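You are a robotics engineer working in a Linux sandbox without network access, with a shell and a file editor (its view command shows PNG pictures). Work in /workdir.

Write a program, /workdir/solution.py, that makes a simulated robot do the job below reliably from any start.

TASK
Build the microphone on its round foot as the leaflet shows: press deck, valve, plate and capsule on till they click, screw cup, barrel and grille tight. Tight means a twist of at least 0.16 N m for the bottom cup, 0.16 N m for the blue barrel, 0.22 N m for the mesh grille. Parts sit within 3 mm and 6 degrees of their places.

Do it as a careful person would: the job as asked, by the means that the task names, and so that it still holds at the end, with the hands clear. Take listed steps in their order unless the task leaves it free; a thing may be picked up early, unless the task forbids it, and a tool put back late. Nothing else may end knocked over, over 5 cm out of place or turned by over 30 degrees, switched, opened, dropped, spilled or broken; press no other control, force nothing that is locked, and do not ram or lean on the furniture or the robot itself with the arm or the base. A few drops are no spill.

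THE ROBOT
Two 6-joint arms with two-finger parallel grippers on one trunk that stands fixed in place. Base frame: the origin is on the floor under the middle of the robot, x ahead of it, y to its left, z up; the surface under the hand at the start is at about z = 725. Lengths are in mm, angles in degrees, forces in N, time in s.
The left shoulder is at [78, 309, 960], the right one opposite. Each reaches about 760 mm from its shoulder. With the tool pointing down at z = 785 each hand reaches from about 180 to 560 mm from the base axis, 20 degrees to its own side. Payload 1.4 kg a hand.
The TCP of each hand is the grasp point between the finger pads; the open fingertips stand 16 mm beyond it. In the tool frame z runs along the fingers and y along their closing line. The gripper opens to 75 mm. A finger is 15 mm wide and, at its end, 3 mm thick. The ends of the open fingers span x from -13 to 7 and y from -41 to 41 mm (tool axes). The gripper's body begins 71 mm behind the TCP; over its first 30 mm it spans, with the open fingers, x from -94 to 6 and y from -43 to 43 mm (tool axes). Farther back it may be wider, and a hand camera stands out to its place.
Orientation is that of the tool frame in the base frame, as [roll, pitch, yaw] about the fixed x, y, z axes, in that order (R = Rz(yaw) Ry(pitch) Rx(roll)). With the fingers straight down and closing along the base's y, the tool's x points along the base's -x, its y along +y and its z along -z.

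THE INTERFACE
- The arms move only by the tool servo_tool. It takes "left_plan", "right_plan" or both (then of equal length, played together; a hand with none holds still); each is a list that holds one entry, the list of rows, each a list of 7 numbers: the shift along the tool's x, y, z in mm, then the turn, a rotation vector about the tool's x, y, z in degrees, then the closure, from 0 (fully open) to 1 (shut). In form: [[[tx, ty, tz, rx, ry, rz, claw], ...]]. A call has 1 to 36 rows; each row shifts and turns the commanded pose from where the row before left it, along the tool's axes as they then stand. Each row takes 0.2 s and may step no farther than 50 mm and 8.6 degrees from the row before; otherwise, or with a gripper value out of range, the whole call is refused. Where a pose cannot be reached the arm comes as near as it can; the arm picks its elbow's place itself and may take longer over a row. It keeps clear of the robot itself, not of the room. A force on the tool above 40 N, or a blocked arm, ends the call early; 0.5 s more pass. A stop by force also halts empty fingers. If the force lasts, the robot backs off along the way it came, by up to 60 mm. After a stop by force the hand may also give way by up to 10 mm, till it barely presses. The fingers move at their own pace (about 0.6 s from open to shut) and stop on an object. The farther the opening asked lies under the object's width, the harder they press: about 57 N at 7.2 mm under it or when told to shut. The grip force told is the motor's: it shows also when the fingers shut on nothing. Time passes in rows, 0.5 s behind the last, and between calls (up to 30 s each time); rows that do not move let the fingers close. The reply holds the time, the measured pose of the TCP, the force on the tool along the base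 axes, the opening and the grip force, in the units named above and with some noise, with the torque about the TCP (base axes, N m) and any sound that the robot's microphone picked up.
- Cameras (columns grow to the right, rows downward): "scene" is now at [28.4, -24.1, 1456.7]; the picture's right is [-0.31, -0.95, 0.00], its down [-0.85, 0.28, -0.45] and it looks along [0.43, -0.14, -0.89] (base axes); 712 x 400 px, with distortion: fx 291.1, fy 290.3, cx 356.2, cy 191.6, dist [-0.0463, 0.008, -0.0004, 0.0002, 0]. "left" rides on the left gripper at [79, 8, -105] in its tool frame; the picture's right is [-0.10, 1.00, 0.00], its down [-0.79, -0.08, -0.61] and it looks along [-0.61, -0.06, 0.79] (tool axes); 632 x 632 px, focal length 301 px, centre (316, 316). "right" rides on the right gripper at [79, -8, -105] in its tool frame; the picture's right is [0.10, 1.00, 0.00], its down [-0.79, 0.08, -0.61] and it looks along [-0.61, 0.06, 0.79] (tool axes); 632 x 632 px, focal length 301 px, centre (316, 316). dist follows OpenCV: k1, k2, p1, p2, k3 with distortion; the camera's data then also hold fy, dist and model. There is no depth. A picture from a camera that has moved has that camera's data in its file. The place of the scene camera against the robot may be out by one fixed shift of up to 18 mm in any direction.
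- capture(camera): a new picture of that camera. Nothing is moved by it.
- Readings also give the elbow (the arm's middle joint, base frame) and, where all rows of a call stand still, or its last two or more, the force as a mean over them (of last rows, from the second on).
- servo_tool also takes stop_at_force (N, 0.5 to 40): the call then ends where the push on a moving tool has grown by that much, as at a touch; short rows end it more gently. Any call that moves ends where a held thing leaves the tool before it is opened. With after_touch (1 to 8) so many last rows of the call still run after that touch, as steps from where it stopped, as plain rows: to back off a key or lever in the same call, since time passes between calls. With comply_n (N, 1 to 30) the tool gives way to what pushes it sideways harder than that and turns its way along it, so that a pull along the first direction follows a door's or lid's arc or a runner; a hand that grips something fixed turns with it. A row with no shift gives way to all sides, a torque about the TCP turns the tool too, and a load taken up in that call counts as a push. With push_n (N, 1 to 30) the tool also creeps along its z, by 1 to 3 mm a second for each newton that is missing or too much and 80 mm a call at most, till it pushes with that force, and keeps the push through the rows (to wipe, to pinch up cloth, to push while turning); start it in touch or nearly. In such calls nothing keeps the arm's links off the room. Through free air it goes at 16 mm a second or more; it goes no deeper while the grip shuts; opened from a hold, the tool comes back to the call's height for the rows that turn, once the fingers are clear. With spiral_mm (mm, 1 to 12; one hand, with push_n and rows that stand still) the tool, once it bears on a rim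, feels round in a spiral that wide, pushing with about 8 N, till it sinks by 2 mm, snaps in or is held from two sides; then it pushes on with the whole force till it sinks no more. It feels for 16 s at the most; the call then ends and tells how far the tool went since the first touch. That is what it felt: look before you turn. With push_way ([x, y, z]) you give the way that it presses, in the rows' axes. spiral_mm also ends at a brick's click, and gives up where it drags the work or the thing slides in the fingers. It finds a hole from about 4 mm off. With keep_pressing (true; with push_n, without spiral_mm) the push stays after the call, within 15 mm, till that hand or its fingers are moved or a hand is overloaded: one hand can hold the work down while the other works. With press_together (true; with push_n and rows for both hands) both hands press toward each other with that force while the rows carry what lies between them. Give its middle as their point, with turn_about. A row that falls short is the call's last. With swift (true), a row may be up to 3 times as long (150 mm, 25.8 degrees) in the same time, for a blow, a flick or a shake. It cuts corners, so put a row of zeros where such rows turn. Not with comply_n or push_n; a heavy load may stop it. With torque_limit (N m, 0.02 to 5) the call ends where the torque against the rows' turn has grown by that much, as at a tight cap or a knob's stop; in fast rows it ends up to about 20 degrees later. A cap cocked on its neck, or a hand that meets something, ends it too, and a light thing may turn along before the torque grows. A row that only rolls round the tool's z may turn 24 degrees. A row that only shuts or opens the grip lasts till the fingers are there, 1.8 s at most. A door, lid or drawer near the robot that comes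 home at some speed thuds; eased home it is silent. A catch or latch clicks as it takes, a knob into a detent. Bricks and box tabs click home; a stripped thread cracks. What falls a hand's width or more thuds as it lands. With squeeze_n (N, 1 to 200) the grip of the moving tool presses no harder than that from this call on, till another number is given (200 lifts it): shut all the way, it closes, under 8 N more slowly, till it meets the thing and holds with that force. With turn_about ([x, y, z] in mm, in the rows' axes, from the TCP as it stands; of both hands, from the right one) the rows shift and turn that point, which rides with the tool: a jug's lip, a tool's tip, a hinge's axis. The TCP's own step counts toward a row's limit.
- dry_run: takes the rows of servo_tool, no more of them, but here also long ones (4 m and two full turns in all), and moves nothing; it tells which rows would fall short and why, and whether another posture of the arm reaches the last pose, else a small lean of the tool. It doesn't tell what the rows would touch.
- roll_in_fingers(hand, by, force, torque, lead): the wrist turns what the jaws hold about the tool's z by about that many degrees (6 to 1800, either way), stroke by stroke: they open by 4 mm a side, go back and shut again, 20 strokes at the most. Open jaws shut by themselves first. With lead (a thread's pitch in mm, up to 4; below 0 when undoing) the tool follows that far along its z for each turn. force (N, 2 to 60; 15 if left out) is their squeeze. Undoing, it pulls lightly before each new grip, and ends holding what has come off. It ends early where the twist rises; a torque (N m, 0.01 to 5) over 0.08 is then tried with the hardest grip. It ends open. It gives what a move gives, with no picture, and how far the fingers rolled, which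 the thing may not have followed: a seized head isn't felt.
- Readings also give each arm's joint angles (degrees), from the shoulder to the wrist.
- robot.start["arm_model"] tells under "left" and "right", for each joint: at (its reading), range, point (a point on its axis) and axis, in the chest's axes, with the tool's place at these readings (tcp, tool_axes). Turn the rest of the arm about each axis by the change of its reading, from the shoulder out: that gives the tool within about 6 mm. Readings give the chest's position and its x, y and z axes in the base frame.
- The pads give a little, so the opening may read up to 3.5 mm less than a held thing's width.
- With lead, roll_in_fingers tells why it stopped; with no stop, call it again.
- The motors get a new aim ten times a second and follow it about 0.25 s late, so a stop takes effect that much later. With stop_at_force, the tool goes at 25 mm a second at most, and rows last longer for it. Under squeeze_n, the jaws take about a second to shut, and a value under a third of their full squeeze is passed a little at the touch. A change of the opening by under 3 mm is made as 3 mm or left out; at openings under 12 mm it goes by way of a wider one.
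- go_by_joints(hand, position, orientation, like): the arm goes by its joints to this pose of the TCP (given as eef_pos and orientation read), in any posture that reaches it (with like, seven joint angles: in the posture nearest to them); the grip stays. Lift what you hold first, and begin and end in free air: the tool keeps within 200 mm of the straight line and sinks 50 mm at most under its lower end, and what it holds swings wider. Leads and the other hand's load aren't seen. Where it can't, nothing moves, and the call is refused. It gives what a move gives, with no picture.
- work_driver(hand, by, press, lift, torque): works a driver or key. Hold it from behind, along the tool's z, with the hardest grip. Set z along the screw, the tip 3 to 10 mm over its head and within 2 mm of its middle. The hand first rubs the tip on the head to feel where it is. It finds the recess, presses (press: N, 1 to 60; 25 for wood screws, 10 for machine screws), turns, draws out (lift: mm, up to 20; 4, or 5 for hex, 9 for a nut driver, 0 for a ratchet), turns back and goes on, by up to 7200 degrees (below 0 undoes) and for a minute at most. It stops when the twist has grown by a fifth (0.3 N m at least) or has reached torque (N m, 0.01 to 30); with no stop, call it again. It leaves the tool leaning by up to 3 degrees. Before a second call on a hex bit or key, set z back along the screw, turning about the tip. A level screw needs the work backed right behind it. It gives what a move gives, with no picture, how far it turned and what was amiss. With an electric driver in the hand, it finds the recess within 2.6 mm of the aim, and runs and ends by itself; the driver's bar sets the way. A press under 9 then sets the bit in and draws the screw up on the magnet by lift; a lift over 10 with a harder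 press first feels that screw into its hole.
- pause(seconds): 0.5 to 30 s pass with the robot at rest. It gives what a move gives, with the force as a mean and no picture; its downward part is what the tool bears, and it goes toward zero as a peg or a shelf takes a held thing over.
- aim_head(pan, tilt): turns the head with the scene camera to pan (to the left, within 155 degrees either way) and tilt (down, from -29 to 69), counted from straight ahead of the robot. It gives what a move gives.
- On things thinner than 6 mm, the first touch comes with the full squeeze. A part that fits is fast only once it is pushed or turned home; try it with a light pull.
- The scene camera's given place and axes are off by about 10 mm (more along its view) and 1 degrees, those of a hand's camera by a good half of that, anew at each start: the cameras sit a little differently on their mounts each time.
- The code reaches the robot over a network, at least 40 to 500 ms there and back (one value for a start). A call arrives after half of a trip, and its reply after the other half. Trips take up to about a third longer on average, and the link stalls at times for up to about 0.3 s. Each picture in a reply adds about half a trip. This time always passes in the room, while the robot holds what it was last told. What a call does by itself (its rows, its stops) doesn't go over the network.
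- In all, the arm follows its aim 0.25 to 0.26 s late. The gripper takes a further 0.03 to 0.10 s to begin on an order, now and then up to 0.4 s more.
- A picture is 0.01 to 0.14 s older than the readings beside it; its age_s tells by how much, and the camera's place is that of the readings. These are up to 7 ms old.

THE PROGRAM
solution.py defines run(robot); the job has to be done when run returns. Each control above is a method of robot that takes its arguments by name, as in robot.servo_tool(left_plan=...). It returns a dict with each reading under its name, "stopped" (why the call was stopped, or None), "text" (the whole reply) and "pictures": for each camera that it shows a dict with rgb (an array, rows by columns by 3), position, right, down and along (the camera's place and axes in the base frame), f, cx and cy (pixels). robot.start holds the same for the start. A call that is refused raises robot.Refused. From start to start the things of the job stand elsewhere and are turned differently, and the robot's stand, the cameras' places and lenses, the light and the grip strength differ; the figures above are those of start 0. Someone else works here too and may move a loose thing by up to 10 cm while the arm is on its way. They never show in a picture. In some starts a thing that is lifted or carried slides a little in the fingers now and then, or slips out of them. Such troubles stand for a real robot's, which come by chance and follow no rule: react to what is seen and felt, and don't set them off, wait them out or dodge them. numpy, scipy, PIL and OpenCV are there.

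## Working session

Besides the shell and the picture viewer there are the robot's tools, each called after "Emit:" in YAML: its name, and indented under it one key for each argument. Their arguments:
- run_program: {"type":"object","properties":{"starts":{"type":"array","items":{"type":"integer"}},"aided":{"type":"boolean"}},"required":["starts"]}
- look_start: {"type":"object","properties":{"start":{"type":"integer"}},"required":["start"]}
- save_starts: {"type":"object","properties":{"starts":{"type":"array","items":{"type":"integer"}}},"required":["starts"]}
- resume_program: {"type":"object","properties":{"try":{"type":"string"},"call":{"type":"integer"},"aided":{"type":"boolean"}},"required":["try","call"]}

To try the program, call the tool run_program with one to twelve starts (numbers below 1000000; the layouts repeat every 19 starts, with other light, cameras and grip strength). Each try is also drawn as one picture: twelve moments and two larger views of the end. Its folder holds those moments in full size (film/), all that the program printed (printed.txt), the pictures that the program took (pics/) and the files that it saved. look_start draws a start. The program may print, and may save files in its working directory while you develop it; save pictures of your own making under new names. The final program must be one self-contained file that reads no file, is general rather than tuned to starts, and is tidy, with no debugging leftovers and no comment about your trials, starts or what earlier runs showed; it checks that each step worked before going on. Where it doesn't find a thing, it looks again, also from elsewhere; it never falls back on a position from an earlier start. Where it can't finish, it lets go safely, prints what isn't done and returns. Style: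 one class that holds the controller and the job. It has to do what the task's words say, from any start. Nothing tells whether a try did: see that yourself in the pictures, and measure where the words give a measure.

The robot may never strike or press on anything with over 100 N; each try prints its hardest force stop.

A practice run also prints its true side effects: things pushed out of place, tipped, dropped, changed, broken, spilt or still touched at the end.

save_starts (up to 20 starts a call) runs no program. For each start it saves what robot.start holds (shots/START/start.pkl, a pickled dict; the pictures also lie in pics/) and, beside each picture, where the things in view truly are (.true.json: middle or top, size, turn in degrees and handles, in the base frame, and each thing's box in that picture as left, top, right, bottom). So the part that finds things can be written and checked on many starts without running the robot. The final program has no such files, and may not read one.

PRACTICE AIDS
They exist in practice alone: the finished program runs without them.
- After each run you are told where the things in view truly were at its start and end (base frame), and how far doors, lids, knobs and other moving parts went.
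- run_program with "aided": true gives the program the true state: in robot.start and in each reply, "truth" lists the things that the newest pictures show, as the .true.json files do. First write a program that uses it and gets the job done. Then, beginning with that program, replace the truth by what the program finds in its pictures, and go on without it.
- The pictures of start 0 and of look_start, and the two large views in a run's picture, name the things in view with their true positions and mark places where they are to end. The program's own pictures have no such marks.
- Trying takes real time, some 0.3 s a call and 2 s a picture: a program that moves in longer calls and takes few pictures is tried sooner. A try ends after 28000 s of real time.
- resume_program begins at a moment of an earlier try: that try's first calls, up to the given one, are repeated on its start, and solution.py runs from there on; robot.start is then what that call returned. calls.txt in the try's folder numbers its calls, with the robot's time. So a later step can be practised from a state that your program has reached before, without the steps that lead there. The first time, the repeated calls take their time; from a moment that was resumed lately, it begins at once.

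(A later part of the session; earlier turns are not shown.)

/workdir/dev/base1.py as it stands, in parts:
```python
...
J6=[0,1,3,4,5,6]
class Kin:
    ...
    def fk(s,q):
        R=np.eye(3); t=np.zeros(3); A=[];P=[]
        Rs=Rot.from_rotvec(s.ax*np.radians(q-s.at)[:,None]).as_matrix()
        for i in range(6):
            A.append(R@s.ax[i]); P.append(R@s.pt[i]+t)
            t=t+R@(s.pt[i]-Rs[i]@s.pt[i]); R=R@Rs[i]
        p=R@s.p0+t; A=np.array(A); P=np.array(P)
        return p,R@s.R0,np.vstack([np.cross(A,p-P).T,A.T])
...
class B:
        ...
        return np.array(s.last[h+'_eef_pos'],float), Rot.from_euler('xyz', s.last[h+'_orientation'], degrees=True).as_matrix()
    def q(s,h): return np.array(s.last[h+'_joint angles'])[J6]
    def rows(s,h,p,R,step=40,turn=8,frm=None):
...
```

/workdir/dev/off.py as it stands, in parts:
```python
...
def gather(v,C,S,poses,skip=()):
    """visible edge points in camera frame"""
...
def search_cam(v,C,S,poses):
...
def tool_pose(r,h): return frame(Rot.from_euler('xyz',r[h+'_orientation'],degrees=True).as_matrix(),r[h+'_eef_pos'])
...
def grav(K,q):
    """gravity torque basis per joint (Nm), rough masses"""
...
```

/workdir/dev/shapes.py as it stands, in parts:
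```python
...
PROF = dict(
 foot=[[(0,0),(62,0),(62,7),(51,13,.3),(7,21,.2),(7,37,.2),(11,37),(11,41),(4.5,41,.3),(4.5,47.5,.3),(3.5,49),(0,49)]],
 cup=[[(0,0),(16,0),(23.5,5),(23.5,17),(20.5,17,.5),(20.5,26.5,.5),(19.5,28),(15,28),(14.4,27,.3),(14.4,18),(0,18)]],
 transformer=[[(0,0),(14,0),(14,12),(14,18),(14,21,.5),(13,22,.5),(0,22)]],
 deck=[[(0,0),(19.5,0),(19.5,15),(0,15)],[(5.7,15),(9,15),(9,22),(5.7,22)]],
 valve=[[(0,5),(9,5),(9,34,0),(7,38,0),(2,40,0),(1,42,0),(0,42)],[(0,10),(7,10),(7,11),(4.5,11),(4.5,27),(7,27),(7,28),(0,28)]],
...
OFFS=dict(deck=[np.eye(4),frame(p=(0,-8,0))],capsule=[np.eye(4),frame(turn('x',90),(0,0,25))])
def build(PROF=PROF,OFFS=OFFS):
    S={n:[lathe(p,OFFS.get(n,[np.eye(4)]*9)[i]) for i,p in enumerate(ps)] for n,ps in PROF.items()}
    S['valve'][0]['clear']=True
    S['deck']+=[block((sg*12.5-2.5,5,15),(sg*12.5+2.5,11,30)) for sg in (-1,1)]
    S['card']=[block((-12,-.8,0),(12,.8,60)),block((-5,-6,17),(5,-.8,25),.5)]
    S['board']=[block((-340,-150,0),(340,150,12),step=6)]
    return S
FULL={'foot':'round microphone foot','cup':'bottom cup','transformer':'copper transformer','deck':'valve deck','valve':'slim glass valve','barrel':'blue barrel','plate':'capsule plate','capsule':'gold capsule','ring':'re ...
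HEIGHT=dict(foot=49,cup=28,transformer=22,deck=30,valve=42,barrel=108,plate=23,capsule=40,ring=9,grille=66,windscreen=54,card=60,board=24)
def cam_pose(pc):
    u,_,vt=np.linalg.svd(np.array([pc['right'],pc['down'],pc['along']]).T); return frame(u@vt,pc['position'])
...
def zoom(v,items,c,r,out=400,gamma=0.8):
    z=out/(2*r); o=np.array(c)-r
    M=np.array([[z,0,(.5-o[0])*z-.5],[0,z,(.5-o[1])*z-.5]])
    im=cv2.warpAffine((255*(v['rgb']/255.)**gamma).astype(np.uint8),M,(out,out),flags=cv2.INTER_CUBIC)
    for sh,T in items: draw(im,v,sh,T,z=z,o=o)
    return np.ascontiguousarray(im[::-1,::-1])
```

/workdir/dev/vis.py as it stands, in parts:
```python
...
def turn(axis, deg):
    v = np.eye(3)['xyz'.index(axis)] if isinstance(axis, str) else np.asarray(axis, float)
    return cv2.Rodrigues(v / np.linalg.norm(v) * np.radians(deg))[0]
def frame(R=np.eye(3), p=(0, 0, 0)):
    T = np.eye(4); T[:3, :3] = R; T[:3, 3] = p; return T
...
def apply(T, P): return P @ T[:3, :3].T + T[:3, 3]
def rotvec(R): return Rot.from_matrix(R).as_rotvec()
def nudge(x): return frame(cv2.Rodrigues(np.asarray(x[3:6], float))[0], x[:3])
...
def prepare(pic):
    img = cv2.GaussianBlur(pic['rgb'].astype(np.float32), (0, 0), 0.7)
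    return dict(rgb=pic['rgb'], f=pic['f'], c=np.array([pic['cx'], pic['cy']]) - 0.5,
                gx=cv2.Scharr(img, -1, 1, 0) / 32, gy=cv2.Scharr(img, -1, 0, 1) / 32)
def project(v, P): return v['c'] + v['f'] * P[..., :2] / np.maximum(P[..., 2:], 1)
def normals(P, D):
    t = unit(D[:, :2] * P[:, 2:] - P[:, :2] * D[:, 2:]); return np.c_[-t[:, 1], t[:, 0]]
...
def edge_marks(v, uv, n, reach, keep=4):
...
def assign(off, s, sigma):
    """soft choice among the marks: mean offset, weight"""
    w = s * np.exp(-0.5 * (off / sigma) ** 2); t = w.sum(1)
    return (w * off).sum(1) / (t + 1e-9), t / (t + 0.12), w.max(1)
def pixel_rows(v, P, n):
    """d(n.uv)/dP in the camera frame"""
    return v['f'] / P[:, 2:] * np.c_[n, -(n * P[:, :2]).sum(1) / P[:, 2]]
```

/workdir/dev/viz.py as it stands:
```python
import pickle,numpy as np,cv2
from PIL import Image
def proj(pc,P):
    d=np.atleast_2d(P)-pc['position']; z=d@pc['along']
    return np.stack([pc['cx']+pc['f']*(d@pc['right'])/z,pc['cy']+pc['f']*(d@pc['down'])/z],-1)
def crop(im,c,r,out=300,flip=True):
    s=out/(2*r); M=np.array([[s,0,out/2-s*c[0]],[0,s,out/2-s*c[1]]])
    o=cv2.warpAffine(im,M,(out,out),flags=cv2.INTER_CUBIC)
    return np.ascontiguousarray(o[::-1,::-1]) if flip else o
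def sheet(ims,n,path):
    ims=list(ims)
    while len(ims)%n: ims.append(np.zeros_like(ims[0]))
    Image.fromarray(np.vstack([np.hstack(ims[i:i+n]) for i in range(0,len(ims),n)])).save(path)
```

View /tmp/v/a.png

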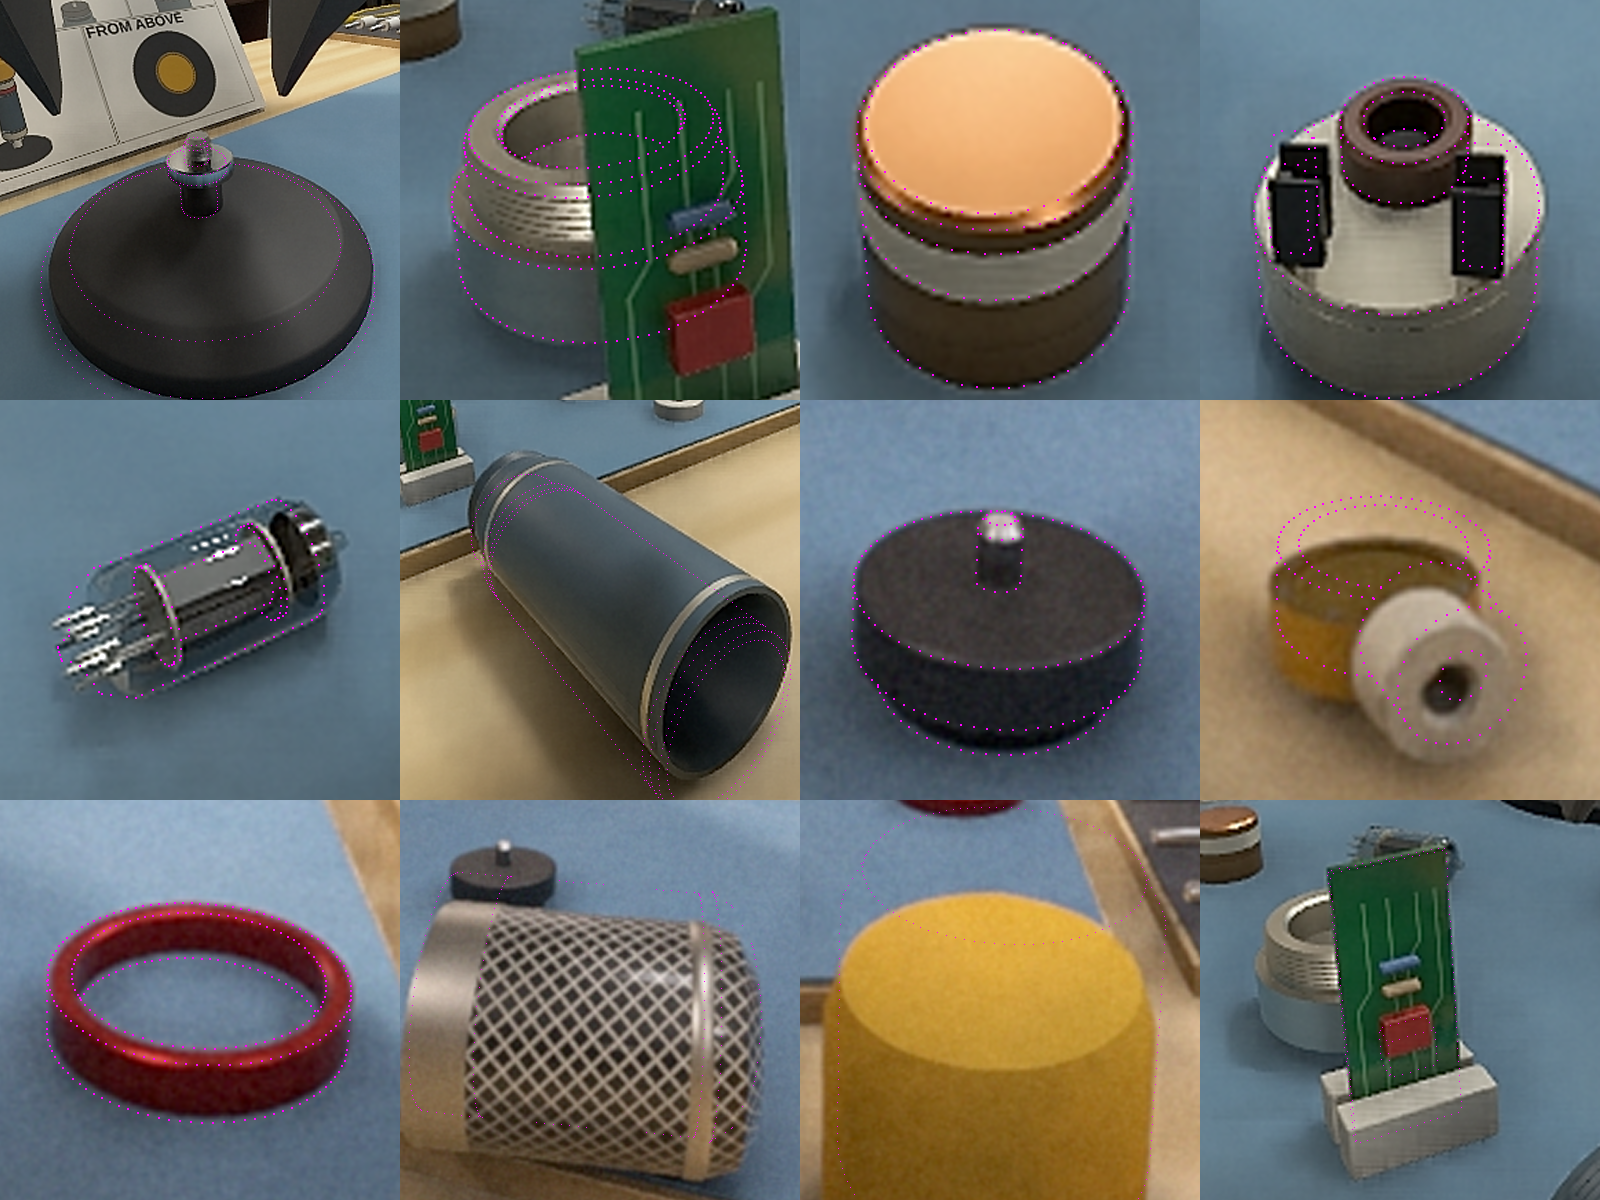

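```bash
cd /workdir; cat > dev/ba.py <<'E'
from off import *
import copy
def kin_pred(K,l,x,X0,jac=False):
    h=l['cam']; q=np.array(l['read'][h+'_joint angles'])[J6]; g=l.setdefault('g',grav(K,q))
    p,R,_=K.fk(q); p1,R1,J=K.fk(q+x[:6]+x[6:12]*g)
    C=frame(R1,p1)@inv(frame(R,p))@tool_pose(l['read'],h)@X0@nudge(x[12:18])
    if not jac: return C
    Jv=J[:3]+np.cross(J[3:].T,C[:3,3]-p1).T; Jc=np.vstack([C[:3,:3].T@Jv,C[:3,:3].T@J[3:]])*np.pi/180
    return C,np.hstack([Jc,Jc*g,np.eye(6)])
MOUNT={'left':frame(Rot.from_rotvec(np.radians([-28.43,-31.37,91.83])).as_matrix(),[79,8,-105]),
       'right':frame(Rot.from_rotvec(np.radians([-30.58,-27.78,81.13])).as_matrix(),[79,-8,-105])}
def bundle(L,V,Cs,poses,prior_pose,PROF,OFFS,KIN,KX,sigmas,free_prof=True,sres=(1.,.2),verbose=True,sprof=.6):
    names=list(poses); idx={}; n=0
    for h in KIN: idx[h]=n; n+=18
    for i in range(len(L)): idx[i]=n; n+=6
    for m in names: idx[m]=n; n+=6
    for m in PROF:
        for b,p in enumerate(PROF[m]): idx[m,b]=n; n+=2*len(p)
    P0=copy.deepcopy(PROF); idx['f']=n; n+=2
    for sg in sigmas:
        S=build(PROF,OFFS); H=np.zeros((n,n)); g=np.zeros(n); tot={}
        def add(cols,J,r,w):
            H[np.ix_(cols,cols)]+=(J.T*w)@J; g[cols]+=J.T@(w*r)
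        for i,(l,v) in enumerate(zip(L,V)):
            for o in gather(v,Cs[i],S,poses):
                m=o['n']; P=o['Pc']; nn=normals(P,o['Dc']); uv=project(v,P); off,s=edge_marks(v,uv,nn,int(2.5*sg+2)); a=pixel_rows(v,P,nn)
                r,w,sc=assign(off,s,sg); w=w*o['W']/(sg**2*3)*np.minimum(1,200/P[:,2]); ao=a@o['X'][:3,:3]
                t=tot.setdefault(m,[0,0]); t[0]+=(sc*o['W']).sum(); t[1]+=o['W'].sum()
                cols=[*range(idx[i],idx[i]+6),*range(idx[m],idx[m]+6),idx['f']+(l['cam']=='right')]
                J=[-a,-np.cross(P,a),ao,np.cross(o['P'],ao),((uv-v['c'])*nn).sum(1)[:,None]/v['f']]
                if m in PROF and free_prof:
                    for b,p in enumerate(PROF[m]):
                        Jb=np.zeros((len(P),2*len(p))); k=np.flatnonzero(o['G'][:,0]==b); G=o['G'][k]; ab=ao[k]@S[m][b]['T'][:3,:3]
                        dr=(ab*G[:,3:6]).sum(1); dz=ab[:,2]; v0=G[:,1].astype(int); v1=(v0+1)%len(p)
                        Jb[k,2*v0]=dr*(1-G[:,2]); Jb[k,2*v0+1]=dz*(1-G[:,2]); Jb[k,2*v1]+=dr*G[:,2]; Jb[k,2*v1+1]+=dz*G[:,2]
                        J.append(Jb); cols+=range(idx[m,b],idx[m,b]+2*len(p))
                add(cols,np.hstack(J),r,w)
            h=l['cam']; Cp,Jk=kin_pred(KIN[h],l,KX[h],MOUNT[h],True); E=inv(Cp)@Cs[i]; e=np.r_[E[:3,3],rotvec(E[:3,:3])]; l['res']=e
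            sd=np.r_[[sres[0]]*3,[np.radians(sres[1])]*3]
            add([*range(idx[i],idx[i]+6),*range(idx[h],idx[h]+18)],np.c_[np.eye(6),-Jk],-e,1/sd**2/(1+(e/sd)**2/9))
        for h in KIN: add(range(idx[h],idx[h]+18),np.eye(18),-KX[h],1/np.r_[[2]*6,[.3]*6,[4]*3,[.01]*3]**2)
        for m in names:
            T0,sd=prior_pose[m]; E=inv(T0)@poses[m]; c=np.array([0,0,HEIGHT[m]/2]); J=np.eye(6); J[:3,3:]=-np.cross(np.eye(3),c).T*-1*-1*-1
            J[:3,3:]=np.cross(np.eye(3),c).T
            add(range(idx[m],idx[m]+6),J,-np.r_[apply(E,c)-c,rotvec(E[:3,:3])],1/np.array(sd)**2)
        for m in PROF:
            for b,p in enumerate(PROF[m]):
                cur=np.array([v[:2] for v in p],float).ravel(); o=np.array([v[:2] for v in P0[m][b]],float); sd=np.where(o==0,.01,sprof).ravel()
                add(range(idx[m,b],idx[m,b]+len(cur)),np.eye(len(cur)),o.ravel()-cur,1/sd**2)
                for k in range(len(p)):
                    for c in (0,1):
                        k1=(k+1)%len(p)
                        if o[k,c]==o[k1,c]: add([idx[m,b]+2*k+c,idx[m,b]+2*k1+c],np.array([[1.,-1]]),np.array([cur[2*k1+c]-cur[2*k+c]]),np.array([1e4]))
        H[-2:,-2:]+=np.eye(2)/.3**2
        x=np.linalg.solve(H,g)*1.25
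        for h in KIN: KX[h]=KX[h]+x[idx[h]:idx[h]+18]
        for i in range(len(L)): Cs[i]=Cs[i]@nudge(x[idx[i]:idx[i]+6]); V[i]['f']+=x[idx['f']+(L[i]['cam']=='right')]
        for m in names: poses[m]=poses[m]@nudge(x[idx[m]:idx[m]+6])
        for m in PROF:
            for b,p in enumerate(PROF[m]):
                for k,vv in enumerate(p): p[k]=(0 if vv[0]==0 else vv[0]+x[idx[m,b]+2*k],vv[1]+x[idx[m,b]+2*k+1])+tuple(vv[2:])
        if verbose: print(sg,{m:round(float(t[0]/t[1]),2) for m,t in tot.items()},flush=True)
def showprof(PROF):
    for m in PROF: print(f" {m}=["+','.join('['+','.join('('+','.join('%g'%round(a,1) for a in v)+')' for v in p)+']' for p in PROF[m])+'],')
E
cat > /tmp/s3.py <<'E'
import sys; sys.path.insert(0,'dev')
from ba import *
L=pickle.load(open('runs/006_start0/log.pkl','rb')); res,poses=pickle.load(open('/tmp/s2.pkl','rb')); masks=pickle.load(open('/tmp/masks.pkl','rb'))
d=pickle.load(open('shots/0/start.pkl','rb'))
KIN={h:Kin(d['arm_model'][h],np.array(d['chest position'])) for h in ('left','right')}
tr={}
for l in L:
    for t in l['truth']: tr[t['name']]=t
V=[]
for l in L:
    v=prepare(l['pic']); v['mask']=masks[l['cam']]; V.append(v)
pp={}
for n in poses:
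    t=tr[FULL[n]]
    if t['tilt']>45:
        yaw=dict(valve=127,barrel=94,capsule=161,grille=10)[n]; R=turn('z',yaw)@turn('x',t['tilt']); poses[n]=frame(R,t['centre']-R@[0,0,HEIGHT[n]/2]); pp[n]=(poses[n],[.5]*3+[.1]*3)
    else: pp[n]=(poses[n],[.3,.3,.05,.0005,.0005,.01] if n not in('card','board') else [.3,.3,.1,.03,.03,.01] if n=='card' else [.1]*3+[1e-4]*3)
S=build()
for i,l in enumerate(L):
    if i>=23: res[i],sc,_=search_cam(V[i],res[i],S,poses)
KX={h:np.zeros(18) for h in KIN}
bundle(L,V,res,poses,pp,PROF,OFFS,KIN,KX,(4,4,3,3,3),free_prof=False,sres=(3,.6))
bundle(L,V,res,poses,pp,PROF,OFFS,KIN,KX,(3,3,2,2,2,1.5,1.5,1.5,1,1,1),sres=(1.5,.3))
pickle.dump((res,poses,pp,PROF,KX),open('/tmp/s3.pkl','wb'))
showprof(PROF); print(V[0]['f'],V[-1]['f'])
for h in KX: print(h,KX[h][:6],KX[h][6:12],KX[h][12:15],np.degrees(KX[h][15:]))
E=np.array([l['res'] for l in L]); E[:,3:]*=57.3; print(E[:28].std(0),E[28:].std(0))
E
time python3 /tmp/s3.py | tail -22
```

```text
2 {'foot': 0.76, 'board': 0.82, 'cup': 0.74, 'transformer': 0.81, 'deck': 0.63, 'card': 0.63, 'valve': 0.6, 'plate': 0.77, 'ring': 0.81, 'barrel': 0.73, 'capsule': 0.72, 'windscreen': 0.68, 'grille': 0.66}
1.5 {'foot': 0.74, 'board': 0.78, 'cup': 0.7, 'transformer': 0.79, 'deck': 0.58, 'card': 0.58, 'valve': 0.54, 'plate': 0.74, 'ring': 0.76, 'barrel': 0.69, 'capsule': 0.68, 'windscreen': 0.69, 'grille': 0.62}
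1.5 {'foot': 0.75, 'board': 0.8, 'cup': 0.72, 'transformer': 0.81, 'deck': 0.59, 'card': 0.58, 'valve': 0.55, 'plate': 0.75, 'ring': 0.78, 'barrel': 0.7, 'capsule': 0.71, 'windscreen': 0.74, 'grille': 0.62}
1.5 {'foot': 0.75, 'board': 0.8, 'cup': 0.72, 'transformer': 0.81, 'deck': 0.59, 'card': 0.58, 'valve': 0.55, 'plate': 0.75, 'ring': 0.78, 'barrel': 0.72, 'capsule': 0.73, 'windscreen': 0.71, 'grille': 0.63}
1 {'foot': 0.71, 'board': 0.73, 'cup': 0.66, 'transformer': 0.78, 'deck': 0.51, 'card': 0.51, 'valve': 0.47, 'plate': 0.71, 'ring': 0.71, 'barrel': 0.66, 'capsule': 0.69, 'windscreen': 0.69, 'grille': 0.55}
1 {'foot': 0.72, 'board': 0.76, 'cup': 0.68, 'transformer': 0.79, 'deck': 0.51, 'card': 0.52, 'valve': 0.48, 'plate': 0.72, 'ring': 0.74, 'barrel': 0.68, 'capsule': 0.71, 'windscreen': 0.73, 'grille': 0.56}
1 {'foot': 0.72, 'board': 0.76, 'cup': 0.68, 'transformer': 0.79, 'deck': 0.51, 'card': 0.52, 'valve': 0.48, 'plate': 0.72, 'ring': 0.74, 'barrel': 0.69, 'capsule': 0.71, 'windscreen': 0.73, 'grille': 0.56}
 foot=[[(0,-0),(62,-0),(62,7),(52.2,13.9,0.3),(7.9,19.7,0.2),(7.9,39.6,0.2),(12.3,39.6),(12.3,40.1),(4.5,40.1,0.3),(4.5,48.3,0.3),(3.7,49.3),(0,49.3)]],
 cup=[[(0,-0),(15.9,-0),(23.6,5.2),(23.6,18),(19.7,18,0.5),(19.7,28.1,0.5),(19.6,28.1),(15.4,28.1),(14.9,26.7,0.3),(14.9,17.6),(0,17.6)]],
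 transformer=[[(0,0),(13.9,0),(13.9,11.9),(13.9,18.1),(13.9,21,0.5),(14,21.3,0.5),(0,21.3)]],
 deck=[[(0,0),(19.4,0),(19.4,15.3),(0,15.3)],[(5.7,15),(9,15),(9,22.3),(5.7,22.3)]],
 valve=[[(0,5.1),(8.9,5.1),(8.9,34.2,0),(6.2,36.8,0),(2,39.4,0),(1.6,42.3,0),(0,42.3)],[(0,10.4),(7.5,10.4),(7.5,10.5),(7,10.5),(7,27.9),(7.1,27.9),(7.1,28),(0,28)]],
 barrel=[[(22,-0),(23.5,0),(23.5,3.1),(23.5,5.2),(23.5,85.6),(23.5,85.6),(23.5,90.7),(20.1,90.7),(20,108.5),(16.6,108.5),(16.6,100),(22,87.9)]],
 plate=[[(0,0),(15.2,0),(15.2,5.6),(19.5,5.6),(19.5,14.4),(2.7,14.4),(2.7,21.5,0.5),(2.9,22.1,0.5),(0,22.1)]],
 capsule=[[(3.5,0),(8.8,-0),(8.8,10.7),(3.5,10.7)],[(0,-4.9),(14.9,-4.9,0.5),(14.9,-4.9),(14.9,5.3),(12,5.3,0.5),(0,5.3)]],
 ring=[[(21.5,0),(24.9,0),(24.9,8),(21.4,8)]],
 grille=[[(21.6,-0),(23.5,0),(23.5,12.4),(23.2,52.3),(23.5,56.2),(20.9,59.9,0),(13.9,64.2,0),(6,65.7,0),(0,66),(0,12.7),(21.6,12.7)]],
 windscreen=[[(23,-0),(29.9,-0),(29.9,42.6,0),(27,49.4),(0,49.4),(0,45),(23,45)]],
300.7330840052324 300.2244932417405
left [-0.1  1.7 -0.4  3.3  1.1  0.1] [ 0.  -0.  -0.4  0.3 -0.1  0. ] [-1.2 -0.4 -0.7] [-0.2  0.2  0.2]
right [-0.4 -2.3  2.2 -2.7 -1.2  1.9] [ 0.   0.1 -0.   0.2  0.2 -0. ] [ 2.3 -3.   2.7] [-0.1 -0.2 -0. ]
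[1.9 2.3 1.9 0.2 0.2 0.1] [2.1 2.8 1.2 0.2 0.1 0.2]
real	1m44.322s
user	1m41.853s
sys	0m5.658s
```

```bash
cd /workdir; cat > /tmp/s4.py <<'E'
import sys; sys.path.insert(0,'dev')
from ba import *
L=pickle.load(open('runs/006_start0/log.pkl','rb')); res,poses,pp,PROF,KX=pickle.load(open('/tmp/s3.pkl','rb'))
d=pickle.load(open('shots/0/start.pkl','rb'))
KIN={h:Kin(d['arm_model'][h],np.array(d['chest position'])) for h in ('left','right')}
S=build(PROF)
np.set_printoptions(precision=1,formatter={'float':lambda x:'%5.1f'%x})
for i,l in enumerate(L):
    h=l['cam']; Cp=kin_pred(KIN[h],l,KX[h],MOUNT[h]); E=res[i]@inv(Cp); T=tool_pose(l['read'],h)
    q=np.array(l['read'][h+'_joint angles'])[J6]; p,R,_=KIN[h].fk(q)
    print('%2d'%i,res[i][:3,3]-Cp[:3,3],np.degrees(rotvec(E[:3,:3]))*10,'rep',l['pic']['position']-(T@MOUNT[h])[:3,3],'fk',T[:3,3]-p,l['read']['chest position'],T[:3,3].round())
ims=[]
for n in FULL:
    if n=='board': continue
    I=[i for i,l in enumerate(L) if l['name']==FULL[n]]
    for i in (I[len(I)//2+(len(I)>1)],):
        v=prepare(L[i]['pic']); t=[t for t in L[i]['truth'] if t['name']==FULL[n]][0]
        X=inv(res[i])@poses[n]; c=apply(X,np.array([0,0,HEIGHT[n]/2])); ims.append(zoom(v,[(S[n],X)],project(v,c),(max(t['size'])*.62+5)*301/np.linalg.norm(c),400))
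sheet(ims,4,'/tmp/v/a.png')
E
python3 /tmp/s4.py
```

```text
 0 [  6.6  -2.5  -3.8] [  4.7   2.8   1.9] rep [ -1.6  -0.8   0.2] fk [ -0.4  -0.3  -0.3] [0.0, 0.1, 960.1] [574.0  25.0 828.0]
 1 [  2.7  -2.7   2.4] [ -0.6  -1.8  -2.4] rep [ -1.6  -0.8  -0.1] fk [  0.1  -0.3  -0.4] [0.0, 0.1, 960.1] [486.0 186.0 825.0]
 2 [ -0.8  -1.3   0.9] [ -0.3  -0.2  -2.1] rep [ -1.6  -0.8   0.0] fk [ -0.4  -0.2  -0.3] [0.0, 0.1, 960.1] [460.0 193.0 819.0]
 3 [ -1.3  -1.1  -0.4] [ -1.3  -1.5  -1.6] rep [ -1.5  -0.8  -0.1] fk [  0.2  -0.3   0.3] [0.0, 0.1, 960.1] [439.0 199.0 814.0]
 4 [  0.6  -0.2   0.3] [ -1.8   0.6   0.5] rep [ -1.6  -0.5  -0.3] fk [  0.2   0.2  -0.1] [0.0, 0.1, 960.1] [451.0 194.0 818.0]
 5 [  1.5  -0.3  -0.1] [ -0.8   0.1  -1.1] rep [ -0.9  -0.5   0.2] fk [  0.3  -0.7   0.2] [0.0, 0.1, 960.1] [452.0 200.0 819.0]
 6 [  1.8   2.2   0.5] [  3.7   0.5   2.6] rep [ -1.3  -1.2  -0.1] fk [  0.4  -0.2   0.4] [0.0, 0.1, 960.1] [482.0  74.0 819.0]
 7 [  0.1   3.3  -0.2] [  1.1  -0.1   1.7] rep [ -1.4  -0.9  -0.4] fk [  0.2  -0.2   0.1] [0.0, 0.1, 960.1] [457.0  86.0 817.0]
 8 [  1.9   1.8   0.7] [  0.9   2.9  -0.3] rep [ -1.7  -0.4  -0.3] fk [ -0.1  -0.6   0.1] [0.0, 0.1, 960.1] [465.0  75.0 820.0]
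 9 [  2.5   1.0  -0.3] [  2.2   1.6  -0.2] rep [ -1.1  -1.0  -0.1] fk [  0.3  -0.2   0.1] [0.0, 0.1, 960.1] [470.0  81.0 820.0]
10 [  0.8  -2.0   0.4] [  1.4   1.5  -1.5] rep [ -1.7  -1.0  -0.3] fk [ -0.1  -0.5   0.2] [0.0, 0.1, 960.1] [534.0 147.0 821.0]
11 [ -0.9  -0.8  -0.3] [ -0.1   0.1  -1.8] rep [ -1.5  -0.8  -0.4] fk [  0.4   0.1   0.0] [0.0, 0.1, 960.1] [511.0 154.0 813.0]
12 [  2.5  -0.6   0.5] [ -0.5   3.3  -0.2] rep [ -1.3  -0.7  -0.4] fk [ -0.1   0.3  -0.5] [0.0, 0.1, 960.1] [529.0 150.0 819.0]
13 [  2.6  -1.5   0.6] [ -0.1   3.5  -0.2] rep [ -1.4  -1.0  -0.1] fk [  0.1   0.0  -0.3] [0.0, 0.1, 960.1] [528.0 152.0 819.0]
14 [  1.9  -3.9   0.5] [  0.4   1.1  -1.5] rep [ -1.4  -0.9  -0.2] fk [ -0.2  -0.2  -0.2] [0.0, 0.1, 960.1] [587.0 204.0 823.0]
15 [ -0.6  -2.6  -0.4] [ -1.0   1.4  -1.8] rep [ -1.5  -0.8  -0.4] fk [  0.2  -0.1   0.1] [0.0, 0.1, 960.1] [558.0 208.0 814.0]
16 [  3.4  -1.5   0.6] [ -1.8   3.8  -0.8] rep [ -1.5  -0.7   0.1] fk [  0.4   0.0  -0.3] [0.0, 0.1, 960.1] [574.0 207.0 822.0]
17 [  2.7  -2.6   0.4] [ -1.2   1.6  -2.2] rep [ -1.3  -0.8  -0.2] fk [  0.1  -0.0  -0.3] [0.0, 0.1, 960.1] [568.0 208.0 821.0]
18 [  1.9   0.1   3.8] [  0.4   0.1   1.7] rep [ -1.5  -0.8   0.0] fk [ -0.1  -0.6   0.1] [0.0, 0.1, 960.1] [442.0 192.0 827.0]
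19 [ -1.3   0.2   0.0] [  0.7  -0.9   2.6] rep [ -1.4  -0.8  -0.1] fk [ -0.0   0.0   0.0] [0.0, 0.1, 960.1] [419.0 198.0 832.0]
20 [ -1.2   0.5  -1.7] [ -0.7  -0.9   2.0] rep [ -1.2  -1.0  -0.0] fk [  0.2   0.1   0.2] [0.0, 0.1, 960.1] [394.0 205.0 830.0]
21 [ -0.3   0.1  -0.4] [ -1.5  -0.1   0.5] rep [ -1.7  -0.8  -0.2] fk [  0.2  -0.1   0.3] [0.0, 0.1, 960.1] [405.0 197.0 833.0]
22 [  0.6  -0.9  -1.2] [ -0.8  -0.5  -0.2] rep [ -1.0  -0.9  -0.4] fk [  0.3  -0.1   0.0] [0.0, 0.1, 960.1] [406.0 203.0 833.0]
23 [  0.8   2.0   2.1] [  1.4  -3.4   2.0] rep [ -1.6  -0.9  -0.3] fk [  0.5  -0.4   0.2] [0.0, 0.1, 960.1] [330.0 168.0 819.0]
24 [ -0.8   3.2  -1.0] [ -1.0  -1.7   1.8] rep [ -2.0  -0.7  -0.2] fk [ -0.3  -0.0  -0.4] [0.0, 0.1, 960.1] [311.0 176.0 817.0]
25 [ -0.6   2.5  -8.0] [ -1.7  -3.0  -1.3] rep [ -1.1  -0.9  -0.1] fk [  0.2  -0.3   0.2] [0.0, 0.1, 960.1] [281.0 189.0 844.0]
26 [  0.1   3.4  -3.0] [ -1.4  -1.5   1.7] rep [ -1.8  -0.6   0.2] fk [  0.2  -0.3  -0.0] [0.0, 0.1, 960.1] [284.0 190.0 842.0]
27 [  0.7   2.2  -2.5] [  0.4   0.5   0.1] rep [ -1.5  -1.0  -0.2] fk [ -0.2  -0.3  -0.1] [0.0, 0.1, 960.1] [286.0 184.0 848.0]
28 [ -4.6   1.4  -3.8] [ -2.2  -0.2  -1.9] rep [ -0.2   0.2   0.1] fk [  0.1  -0.1  -0.5] [0.0, 0.1, 960.1] [340.0   4.0 820.0]
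29 [ -2.9   2.6  -2.3] [ -3.0   0.1  -0.6] rep [ -0.0   0.2   0.1] fk [  0.3   0.0  -0.2] [0.0, 0.1, 960.1] [319.0 -17.0 817.0]
30 [ -2.1   3.3  -0.9] [ -4.0  -0.1   1.3] rep [  0.3   0.6  -0.1] fk [  0.2  -0.1   0.1] [0.0, 0.1, 960.1] [294.0 -44.0 813.0]
31 [ -2.8   2.1  -3.7] [ -3.3   0.5   1.0] rep [  0.7   0.9  -0.1] fk [ -0.1  -0.7  -0.4] [0.0, 0.1, 960.1] [304.0 -14.0 816.0]
32 [ -2.9   1.8  -0.3] [ -4.3   0.8   2.4] rep [  0.4   0.3  -0.3] fk [ -0.1  -0.4  -0.2] [0.0, 0.1, 960.1] [321.0 -32.0 817.0]
33 [ -6.7   0.2  -2.7] [  1.1  -5.6   0.2] rep [  0.2   0.5   0.3] fk [ -0.0  -0.1  -0.1] [0.0, 0.1, 960.1] [507.0 -151.0 822.0]
34 [ -1.6   1.3  -1.0] [  0.3  -1.4   1.5] rep [  0.5   0.5   0.1] fk [ -0.0   0.2  -0.1] [0.0, 0.1, 960.1] [482.0 -161.0 818.0]
35 [  0.4   1.2  -0.2] [ -0.9  -0.4   3.1] rep [  0.3   0.7  -0.1] fk [  0.3  -0.2   0.4] [0.0, 0.1, 960.1] [460.0 -170.0 812.0]
36 [ -1.3  -1.9  -0.5] [  3.0  -1.1   0.6] rep [  0.6   0.7   0.0] fk [ -0.2  -0.5  -0.6] [0.0, 0.1, 960.1] [472.0 -169.0 819.0]
37 [ -2.6   0.3   0.2] [ -1.6  -2.9  -0.2] rep [  0.2   0.2  -0.1] fk [  0.3   0.2   0.3] [0.0, 0.1, 960.1] [471.0 -169.0 820.0]
38 [ -2.4  -0.6  -1.9] [  1.4  -2.8  -2.9] rep [ -0.0   0.2   0.1] fk [  0.3   0.2  -0.2] [0.0, 0.1, 960.1] [408.0 -221.0 825.0]
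39 [  0.2  -0.4  -0.2] [  0.5  -0.7  -1.0] rep [  0.7   0.4  -0.0] fk [ -0.3   0.0  -0.2] [0.0, 0.1, 960.1] [387.0 -226.0 824.0]
40 [  0.9  -0.5   1.7] [ -0.3   0.1  -0.0] rep [  0.6   0.5  -0.5] fk [ -0.5  -0.2  -0.5] [0.0, 0.1, 960.1] [369.0 -230.0 829.0]
41 [ -0.0  -0.8   0.8] [  1.6   2.4  -0.3] rep [  0.8   0.6   0.1] fk [ -0.2   0.0  -0.3] [0.0, 0.1, 960.1] [374.0 -230.0 826.0]
42 [ -1.6  -0.0   1.7] [ -1.1  -1.2   0.3] rep [  0.3   0.3   0.2] fk [ -0.8  -0.5  -1.0] [0.0, 0.1, 960.1] [371.0 -227.0 825.0]
43 [ -3.3  -0.4  -0.5] [ -2.2  -2.9   1.0] rep [  0.3   0.4   0.0] fk [ -0.5   0.0  -0.5] [0.0, 0.1, 960.1] [520.0 -329.0 825.0]
44 [ -0.7  -1.7   0.3] [  0.8  -3.5   1.5] rep [ -0.1   0.8   0.2] fk [  0.2  -0.3   0.0] [0.0, 0.1, 960.1] [490.0 -328.0 819.0]
45 [  0.9  -2.2   1.0] [ -0.1  -1.2   1.3] rep [  0.5   0.5   0.1] fk [ -0.0  -0.2  -0.3] [0.0, 0.1, 960.1] [459.0 -326.0 812.0]
46 [ -0.3  -3.6   1.1] [  2.6  -1.2  -2.1] rep [  0.8   0.4   0.1] fk [ -0.4  -0.1  -0.2] [0.0, 0.1, 960.1] [480.0 -324.0 818.0]
47 [ -1.3  -2.0   0.6] [  0.9  -3.1   0.3] rep [  0.2   0.2  -0.0] fk [  0.1  -0.1  -0.1] [0.0, 0.1, 960.1] [480.0 -337.0 819.0]
48 [ -0.8  -2.5  -0.7] [  2.8  -2.1  -4.8] rep [  0.5   0.5   0.0] fk [  0.0   0.1  -0.0] [0.0, 0.1, 960.1] [342.0 -332.0 818.0]
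49 [  0.8  -2.7   1.4] [  2.1  -0.6  -2.5] rep [  0.4   0.6  -0.0] fk [ -0.2  -0.2  -0.2] [0.0, 0.1, 960.1] [332.0 -330.0 819.0]
50 [  0.5  -1.6   5.7] [  0.6  -0.1   0.2] rep [  1.3   0.5   0.0] fk [ -0.3  -0.2  -0.4] [0.0, 0.1, 960.1] [291.0 -326.0 845.0]
51 [ -0.1  -1.3   5.4] [  0.5   1.7   0.5] rep [  0.5   0.7  -0.1] fk [  0.2  -0.1   0.2] [0.0, 0.1, 960.1] [291.0 -304.0 850.0]
52 [ -0.4  -1.6   5.5] [  1.7   1.9  -0.5] rep [  0.4   0.7  -0.3] fk [ -0.1  -0.4  -0.2] [0.0, 0.1, 960.1] [285.0 -348.0 847.0]
```

```bash
cd /workdir; cat > /tmp/s5.py <<'E'
import sys; sys.path.insert(0,'dev')
from ba import *
L=pickle.load(open('runs/006_start0/log.pkl','rb')); res,poses,pp,PROF,KX=pickle.load(open('/tmp/s3.pkl','rb'))
d=pickle.load(open('shots/0/start.pkl','rb'))
for h in ('left','right'):
    K=Kin(d['arm_model'][h],np.array(d['chest position']))
    I=[i for i,l in enumerate(L) if l['cam']==h and i not in (0,)]
    Q=[np.array(L[i]['read'][h+'_joint angles'])[J6] for i in I]; G=[grav(K,q) for q in Q]; Qm=np.mean(Q,0)
    for opts in ('','s','b','sb','g','k','sk','sg','sgk','sbk'):
      def pred(x,j):
        p,R,_=K.fk(Q[j]); p1,R1,_=K.fk(Q[j]+x[:6]+x[6:12]*G[j]*('k' in opts)+x[24:30]*(Q[j]-Qm)/100*('g' in opts))
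        C=frame(R1,p1)@inv(frame(R,p))@cam_pose(L[I[j]]['pic'])@nudge(x[12:18]*[1,1,1,.01745,.01745,.01745])
        o=np.array([60,300 if h=='left' else -300,960])
        return frame(p=o)@nudge(np.r_[x[18:21]*('s' in opts),np.radians(x[21:24])*('b' in opts)])@frame(p=-o)@C
      def f(x):
        r=[]
        for j,i in enumerate(I):
            E=inv(pred(x,j))@res[i]; r+=[*E[:3,3],*np.degrees(rotvec(E[:3,:3]))*5]
        return np.r_[r,x[:6]/5,x[6:12]/1,x[12:15]/8,x[15:18]/1,x[18:21]/20,x[21:24]/3,x[24:]/5]
      o=least_squares(f,np.zeros(30),loss='soft_l1'); x=o.x
      print(h,opts,'cost %.1f'%o.cost,np.std(o.fun[:-30].reshape(-1,6),0),'off',x[:6],'cam',x[12:18],*(['k',x[6:12]]*('k' in opts)),*(['s',x[18:21]]*('s' in opts)),*(['b',x[21:24]]*('b' in opts)),*(['g',x[24:]]*('g' in opts)))
E
python3 /tmp/s5.py
```

```text
left  cost 113.7 [2.5 2.9 1.5 0.7 0.9 0.5] off [-0.2  1.7 -2.3  3.6  1.1  0. ] cam [-0.6  0.3 -0.3 -0.3  0.1  0.2]
left s cost 26.1 [0.7 0.5 0.5 0.7 0.8 0.4] off [ 0.1 -0.1  0.9  2.2  1.   0.3] cam [-1.6 -1.8 -1.8 -0.3  0.3  0.3] s [13.1 -0.8  2.5]
left b cost 109.4 [2.4 2.9 1.4 0.7 0.7 0.6] off [-0.3  2.8 -2.3  3.4  1.   0. ] cam [-0.7  0.2 -0.4 -0.2  0.1  0.2] b [-0.3 -1.1 -0.1]
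left sb cost 24.5 [0.7 0.5 0.5 0.7 0.8 0.4] off [0.1 0.6 0.9 2.1 0.9 0.3] cam [-1.6 -1.7 -1.9 -0.2  0.3  0.3] s [12.9 -0.8  2.1] b [-0.1 -0.6 -0. ]
left g cost 73.5 [1.3 1.8 1.2 0.9 0.9 0.9] off [-0.3  1.7 -3.1  3.8  1.1 -0. ] cam [-1.1 -2.3 -1.8  0.2  0.   0.2] g [-2.8  1.7  2.2  0.6  1.7 -0.5]
left k cost 100.3 [2.1 2.6 1.5 0.8 0.9 0.8] off [-0.2  1.8 -0.2  3.4  1.1 -0. ] cam [-0.7 -0.3 -0.6 -0.2  0.1  0.2] k [-0.  -0.  -0.5  0.4 -0.4  0. ]
left sk cost 24.0 [0.7 0.5 0.5 0.5 0.8 0.4] off [ 0.1 -0.1  0.7  2.1  1.   0.3] cam [-1.7 -2.8 -1.2 -0.4  0.3  0.3] k [-0.   0.   0.   0.3  0.3  0. ] s [13.4 -1.   3.3]
left sg cost 20.2 [0.6 0.5 0.5 0.4 0.7 0.5] off [ 0.1 -0.1  0.2  2.9  1.   0.3] cam [-1.7 -2.3 -1.8 -0.3  0.3  0.3] s [11.9 -0.6  0.3] g [-1.3  0.6  0.3 -0.5 -0.1 -0.2]
left sgk cost 19.7 [0.6 0.4 0.5 0.4 0.7 0.5] off [ 0.1 -0.7 -0.3  2.9  1.   0.3] cam [-1.7 -2.3 -1.8 -0.3  0.3  0.3] k [ 0.   0.1  0.1 -0.2  0.   0. ] s [12.  -0.6  0.4] g [-1.3 -0.4  0.3 -0.8 -0.1 -0.2]
left sbk cost 22.4 [0.7 0.5 0.5 0.5 0.7 0.4] off [0.1 0.4 0.8 2.1 0.9 0.3] cam [-1.7 -2.7 -1.2 -0.4  0.3  0.3] k [-0.   0.   0.   0.3  0.4  0. ] s [13.2 -0.9  2.9] b [-0.1 -0.6 -0. ]
right  cost 119.0 [2.3 3.6 1.3 1.1 0.8 0.9] off [-0.4 -1.6  2.5 -3.  -1.2  1.9] cam [ 1.7 -2.   2.3 -0.  -0.2 -0.1]
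right s cost 42.5 [0.7 1.2 0.6 1.1 0.7 0.9] off [-0.3 -0.2  1.1 -3.  -1.2  2. ] cam [ 2.6 -4.   4.7  0.  -0.2 -0.1] s [-7.3 -2.9  5.1]
right b cost 106.6 [2.4 3.4 1.3 0.7 0.7 0.6] off [-0.4 -1.3  2.5 -3.1 -1.6  2. ] cam [ 1.7 -1.6  2.2 -0.  -0.2 -0.1] b [-0.4 -0.4  0. ]
right sb cost 23.5 [0.7 0.6 0.4 0.6 0.7 0.6] off [-0.3  0.2  0.8 -2.8 -1.7  2.1] cam [ 2.4 -3.4  4.5  0.1 -0.2 -0.1] s [-8.2 -2.5  3.5] b [-0.4 -0.6 -0.1]
right g cost 87.5 [1.5 2.1 1.5 1.  1.1 0.9] off [-0.4 -1.5  2.7 -2.8 -1.2  1.9] cam [ 1.9 -0.7  3.7 -0.7 -0.2 -0.1] g [ 1.1 -1.1 -2.  -1.5 -2.3  0.4]
right k cost 109.7 [2.2 3.2 1.3 0.9 0.8 1. ] off [-0.4 -2.4  2.  -2.6 -1.2  1.9] cam [ 1.7 -3.2  3.6 -0.4 -0.2 -0.1] k [ 0.   0.1  0.1  0.4  1.4 -0. ]
right sk cost 39.0 [0.7 1.1 0.6 0.9 0.8 0.9] off [-0.3 -0.7  1.2 -2.6 -1.2  2. ] cam [ 2.5 -4.3  5.4 -0.2 -0.2 -0.1] k [-0.   0.  -0.1  0.3  1.  -0. ] s [-7.3 -2.8  3.9]
right sg cost 37.8 [0.7 1.1 0.6 0.9 0.7 0.9] off [-0.3 -0.4  0.9 -2.3 -1.2  2. ] cam [ 2.5 -3.8  5.6 -0.4 -0.2 -0.1] s [-7.3 -2.7  3.5] g [-0.1  0.2 -0.3 -0.5 -1.7  0.2]
right sgk cost 37.3 [0.7 1.1 0.6 0.9 0.7 0.9] off [-0.3 -0.4  1.2 -2.5 -1.2  2. ] cam [ 2.5 -4.2  5.9 -0.5 -0.2 -0.1] k [ 0.  -0.  -0.1  0.5  0.1 -0. ] s [-7.2 -2.7  4. ] g [-0.   0.4 -0.1  0.2 -1.8  0.2]
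right sbk cost 21.0 [0.7 0.6 0.3 0.4 0.8 0.6] off [-0.3 -0.1  0.7 -2.6 -1.6  2. ] cam [ 2.4 -3.8  5.1 -0.1 -0.2 -0.1] k [ 0.   0.  -0.   0.2  0.9 -0. ] s [-8.1 -2.5  3. ] b [-0.3 -0.6 -0.1]
```

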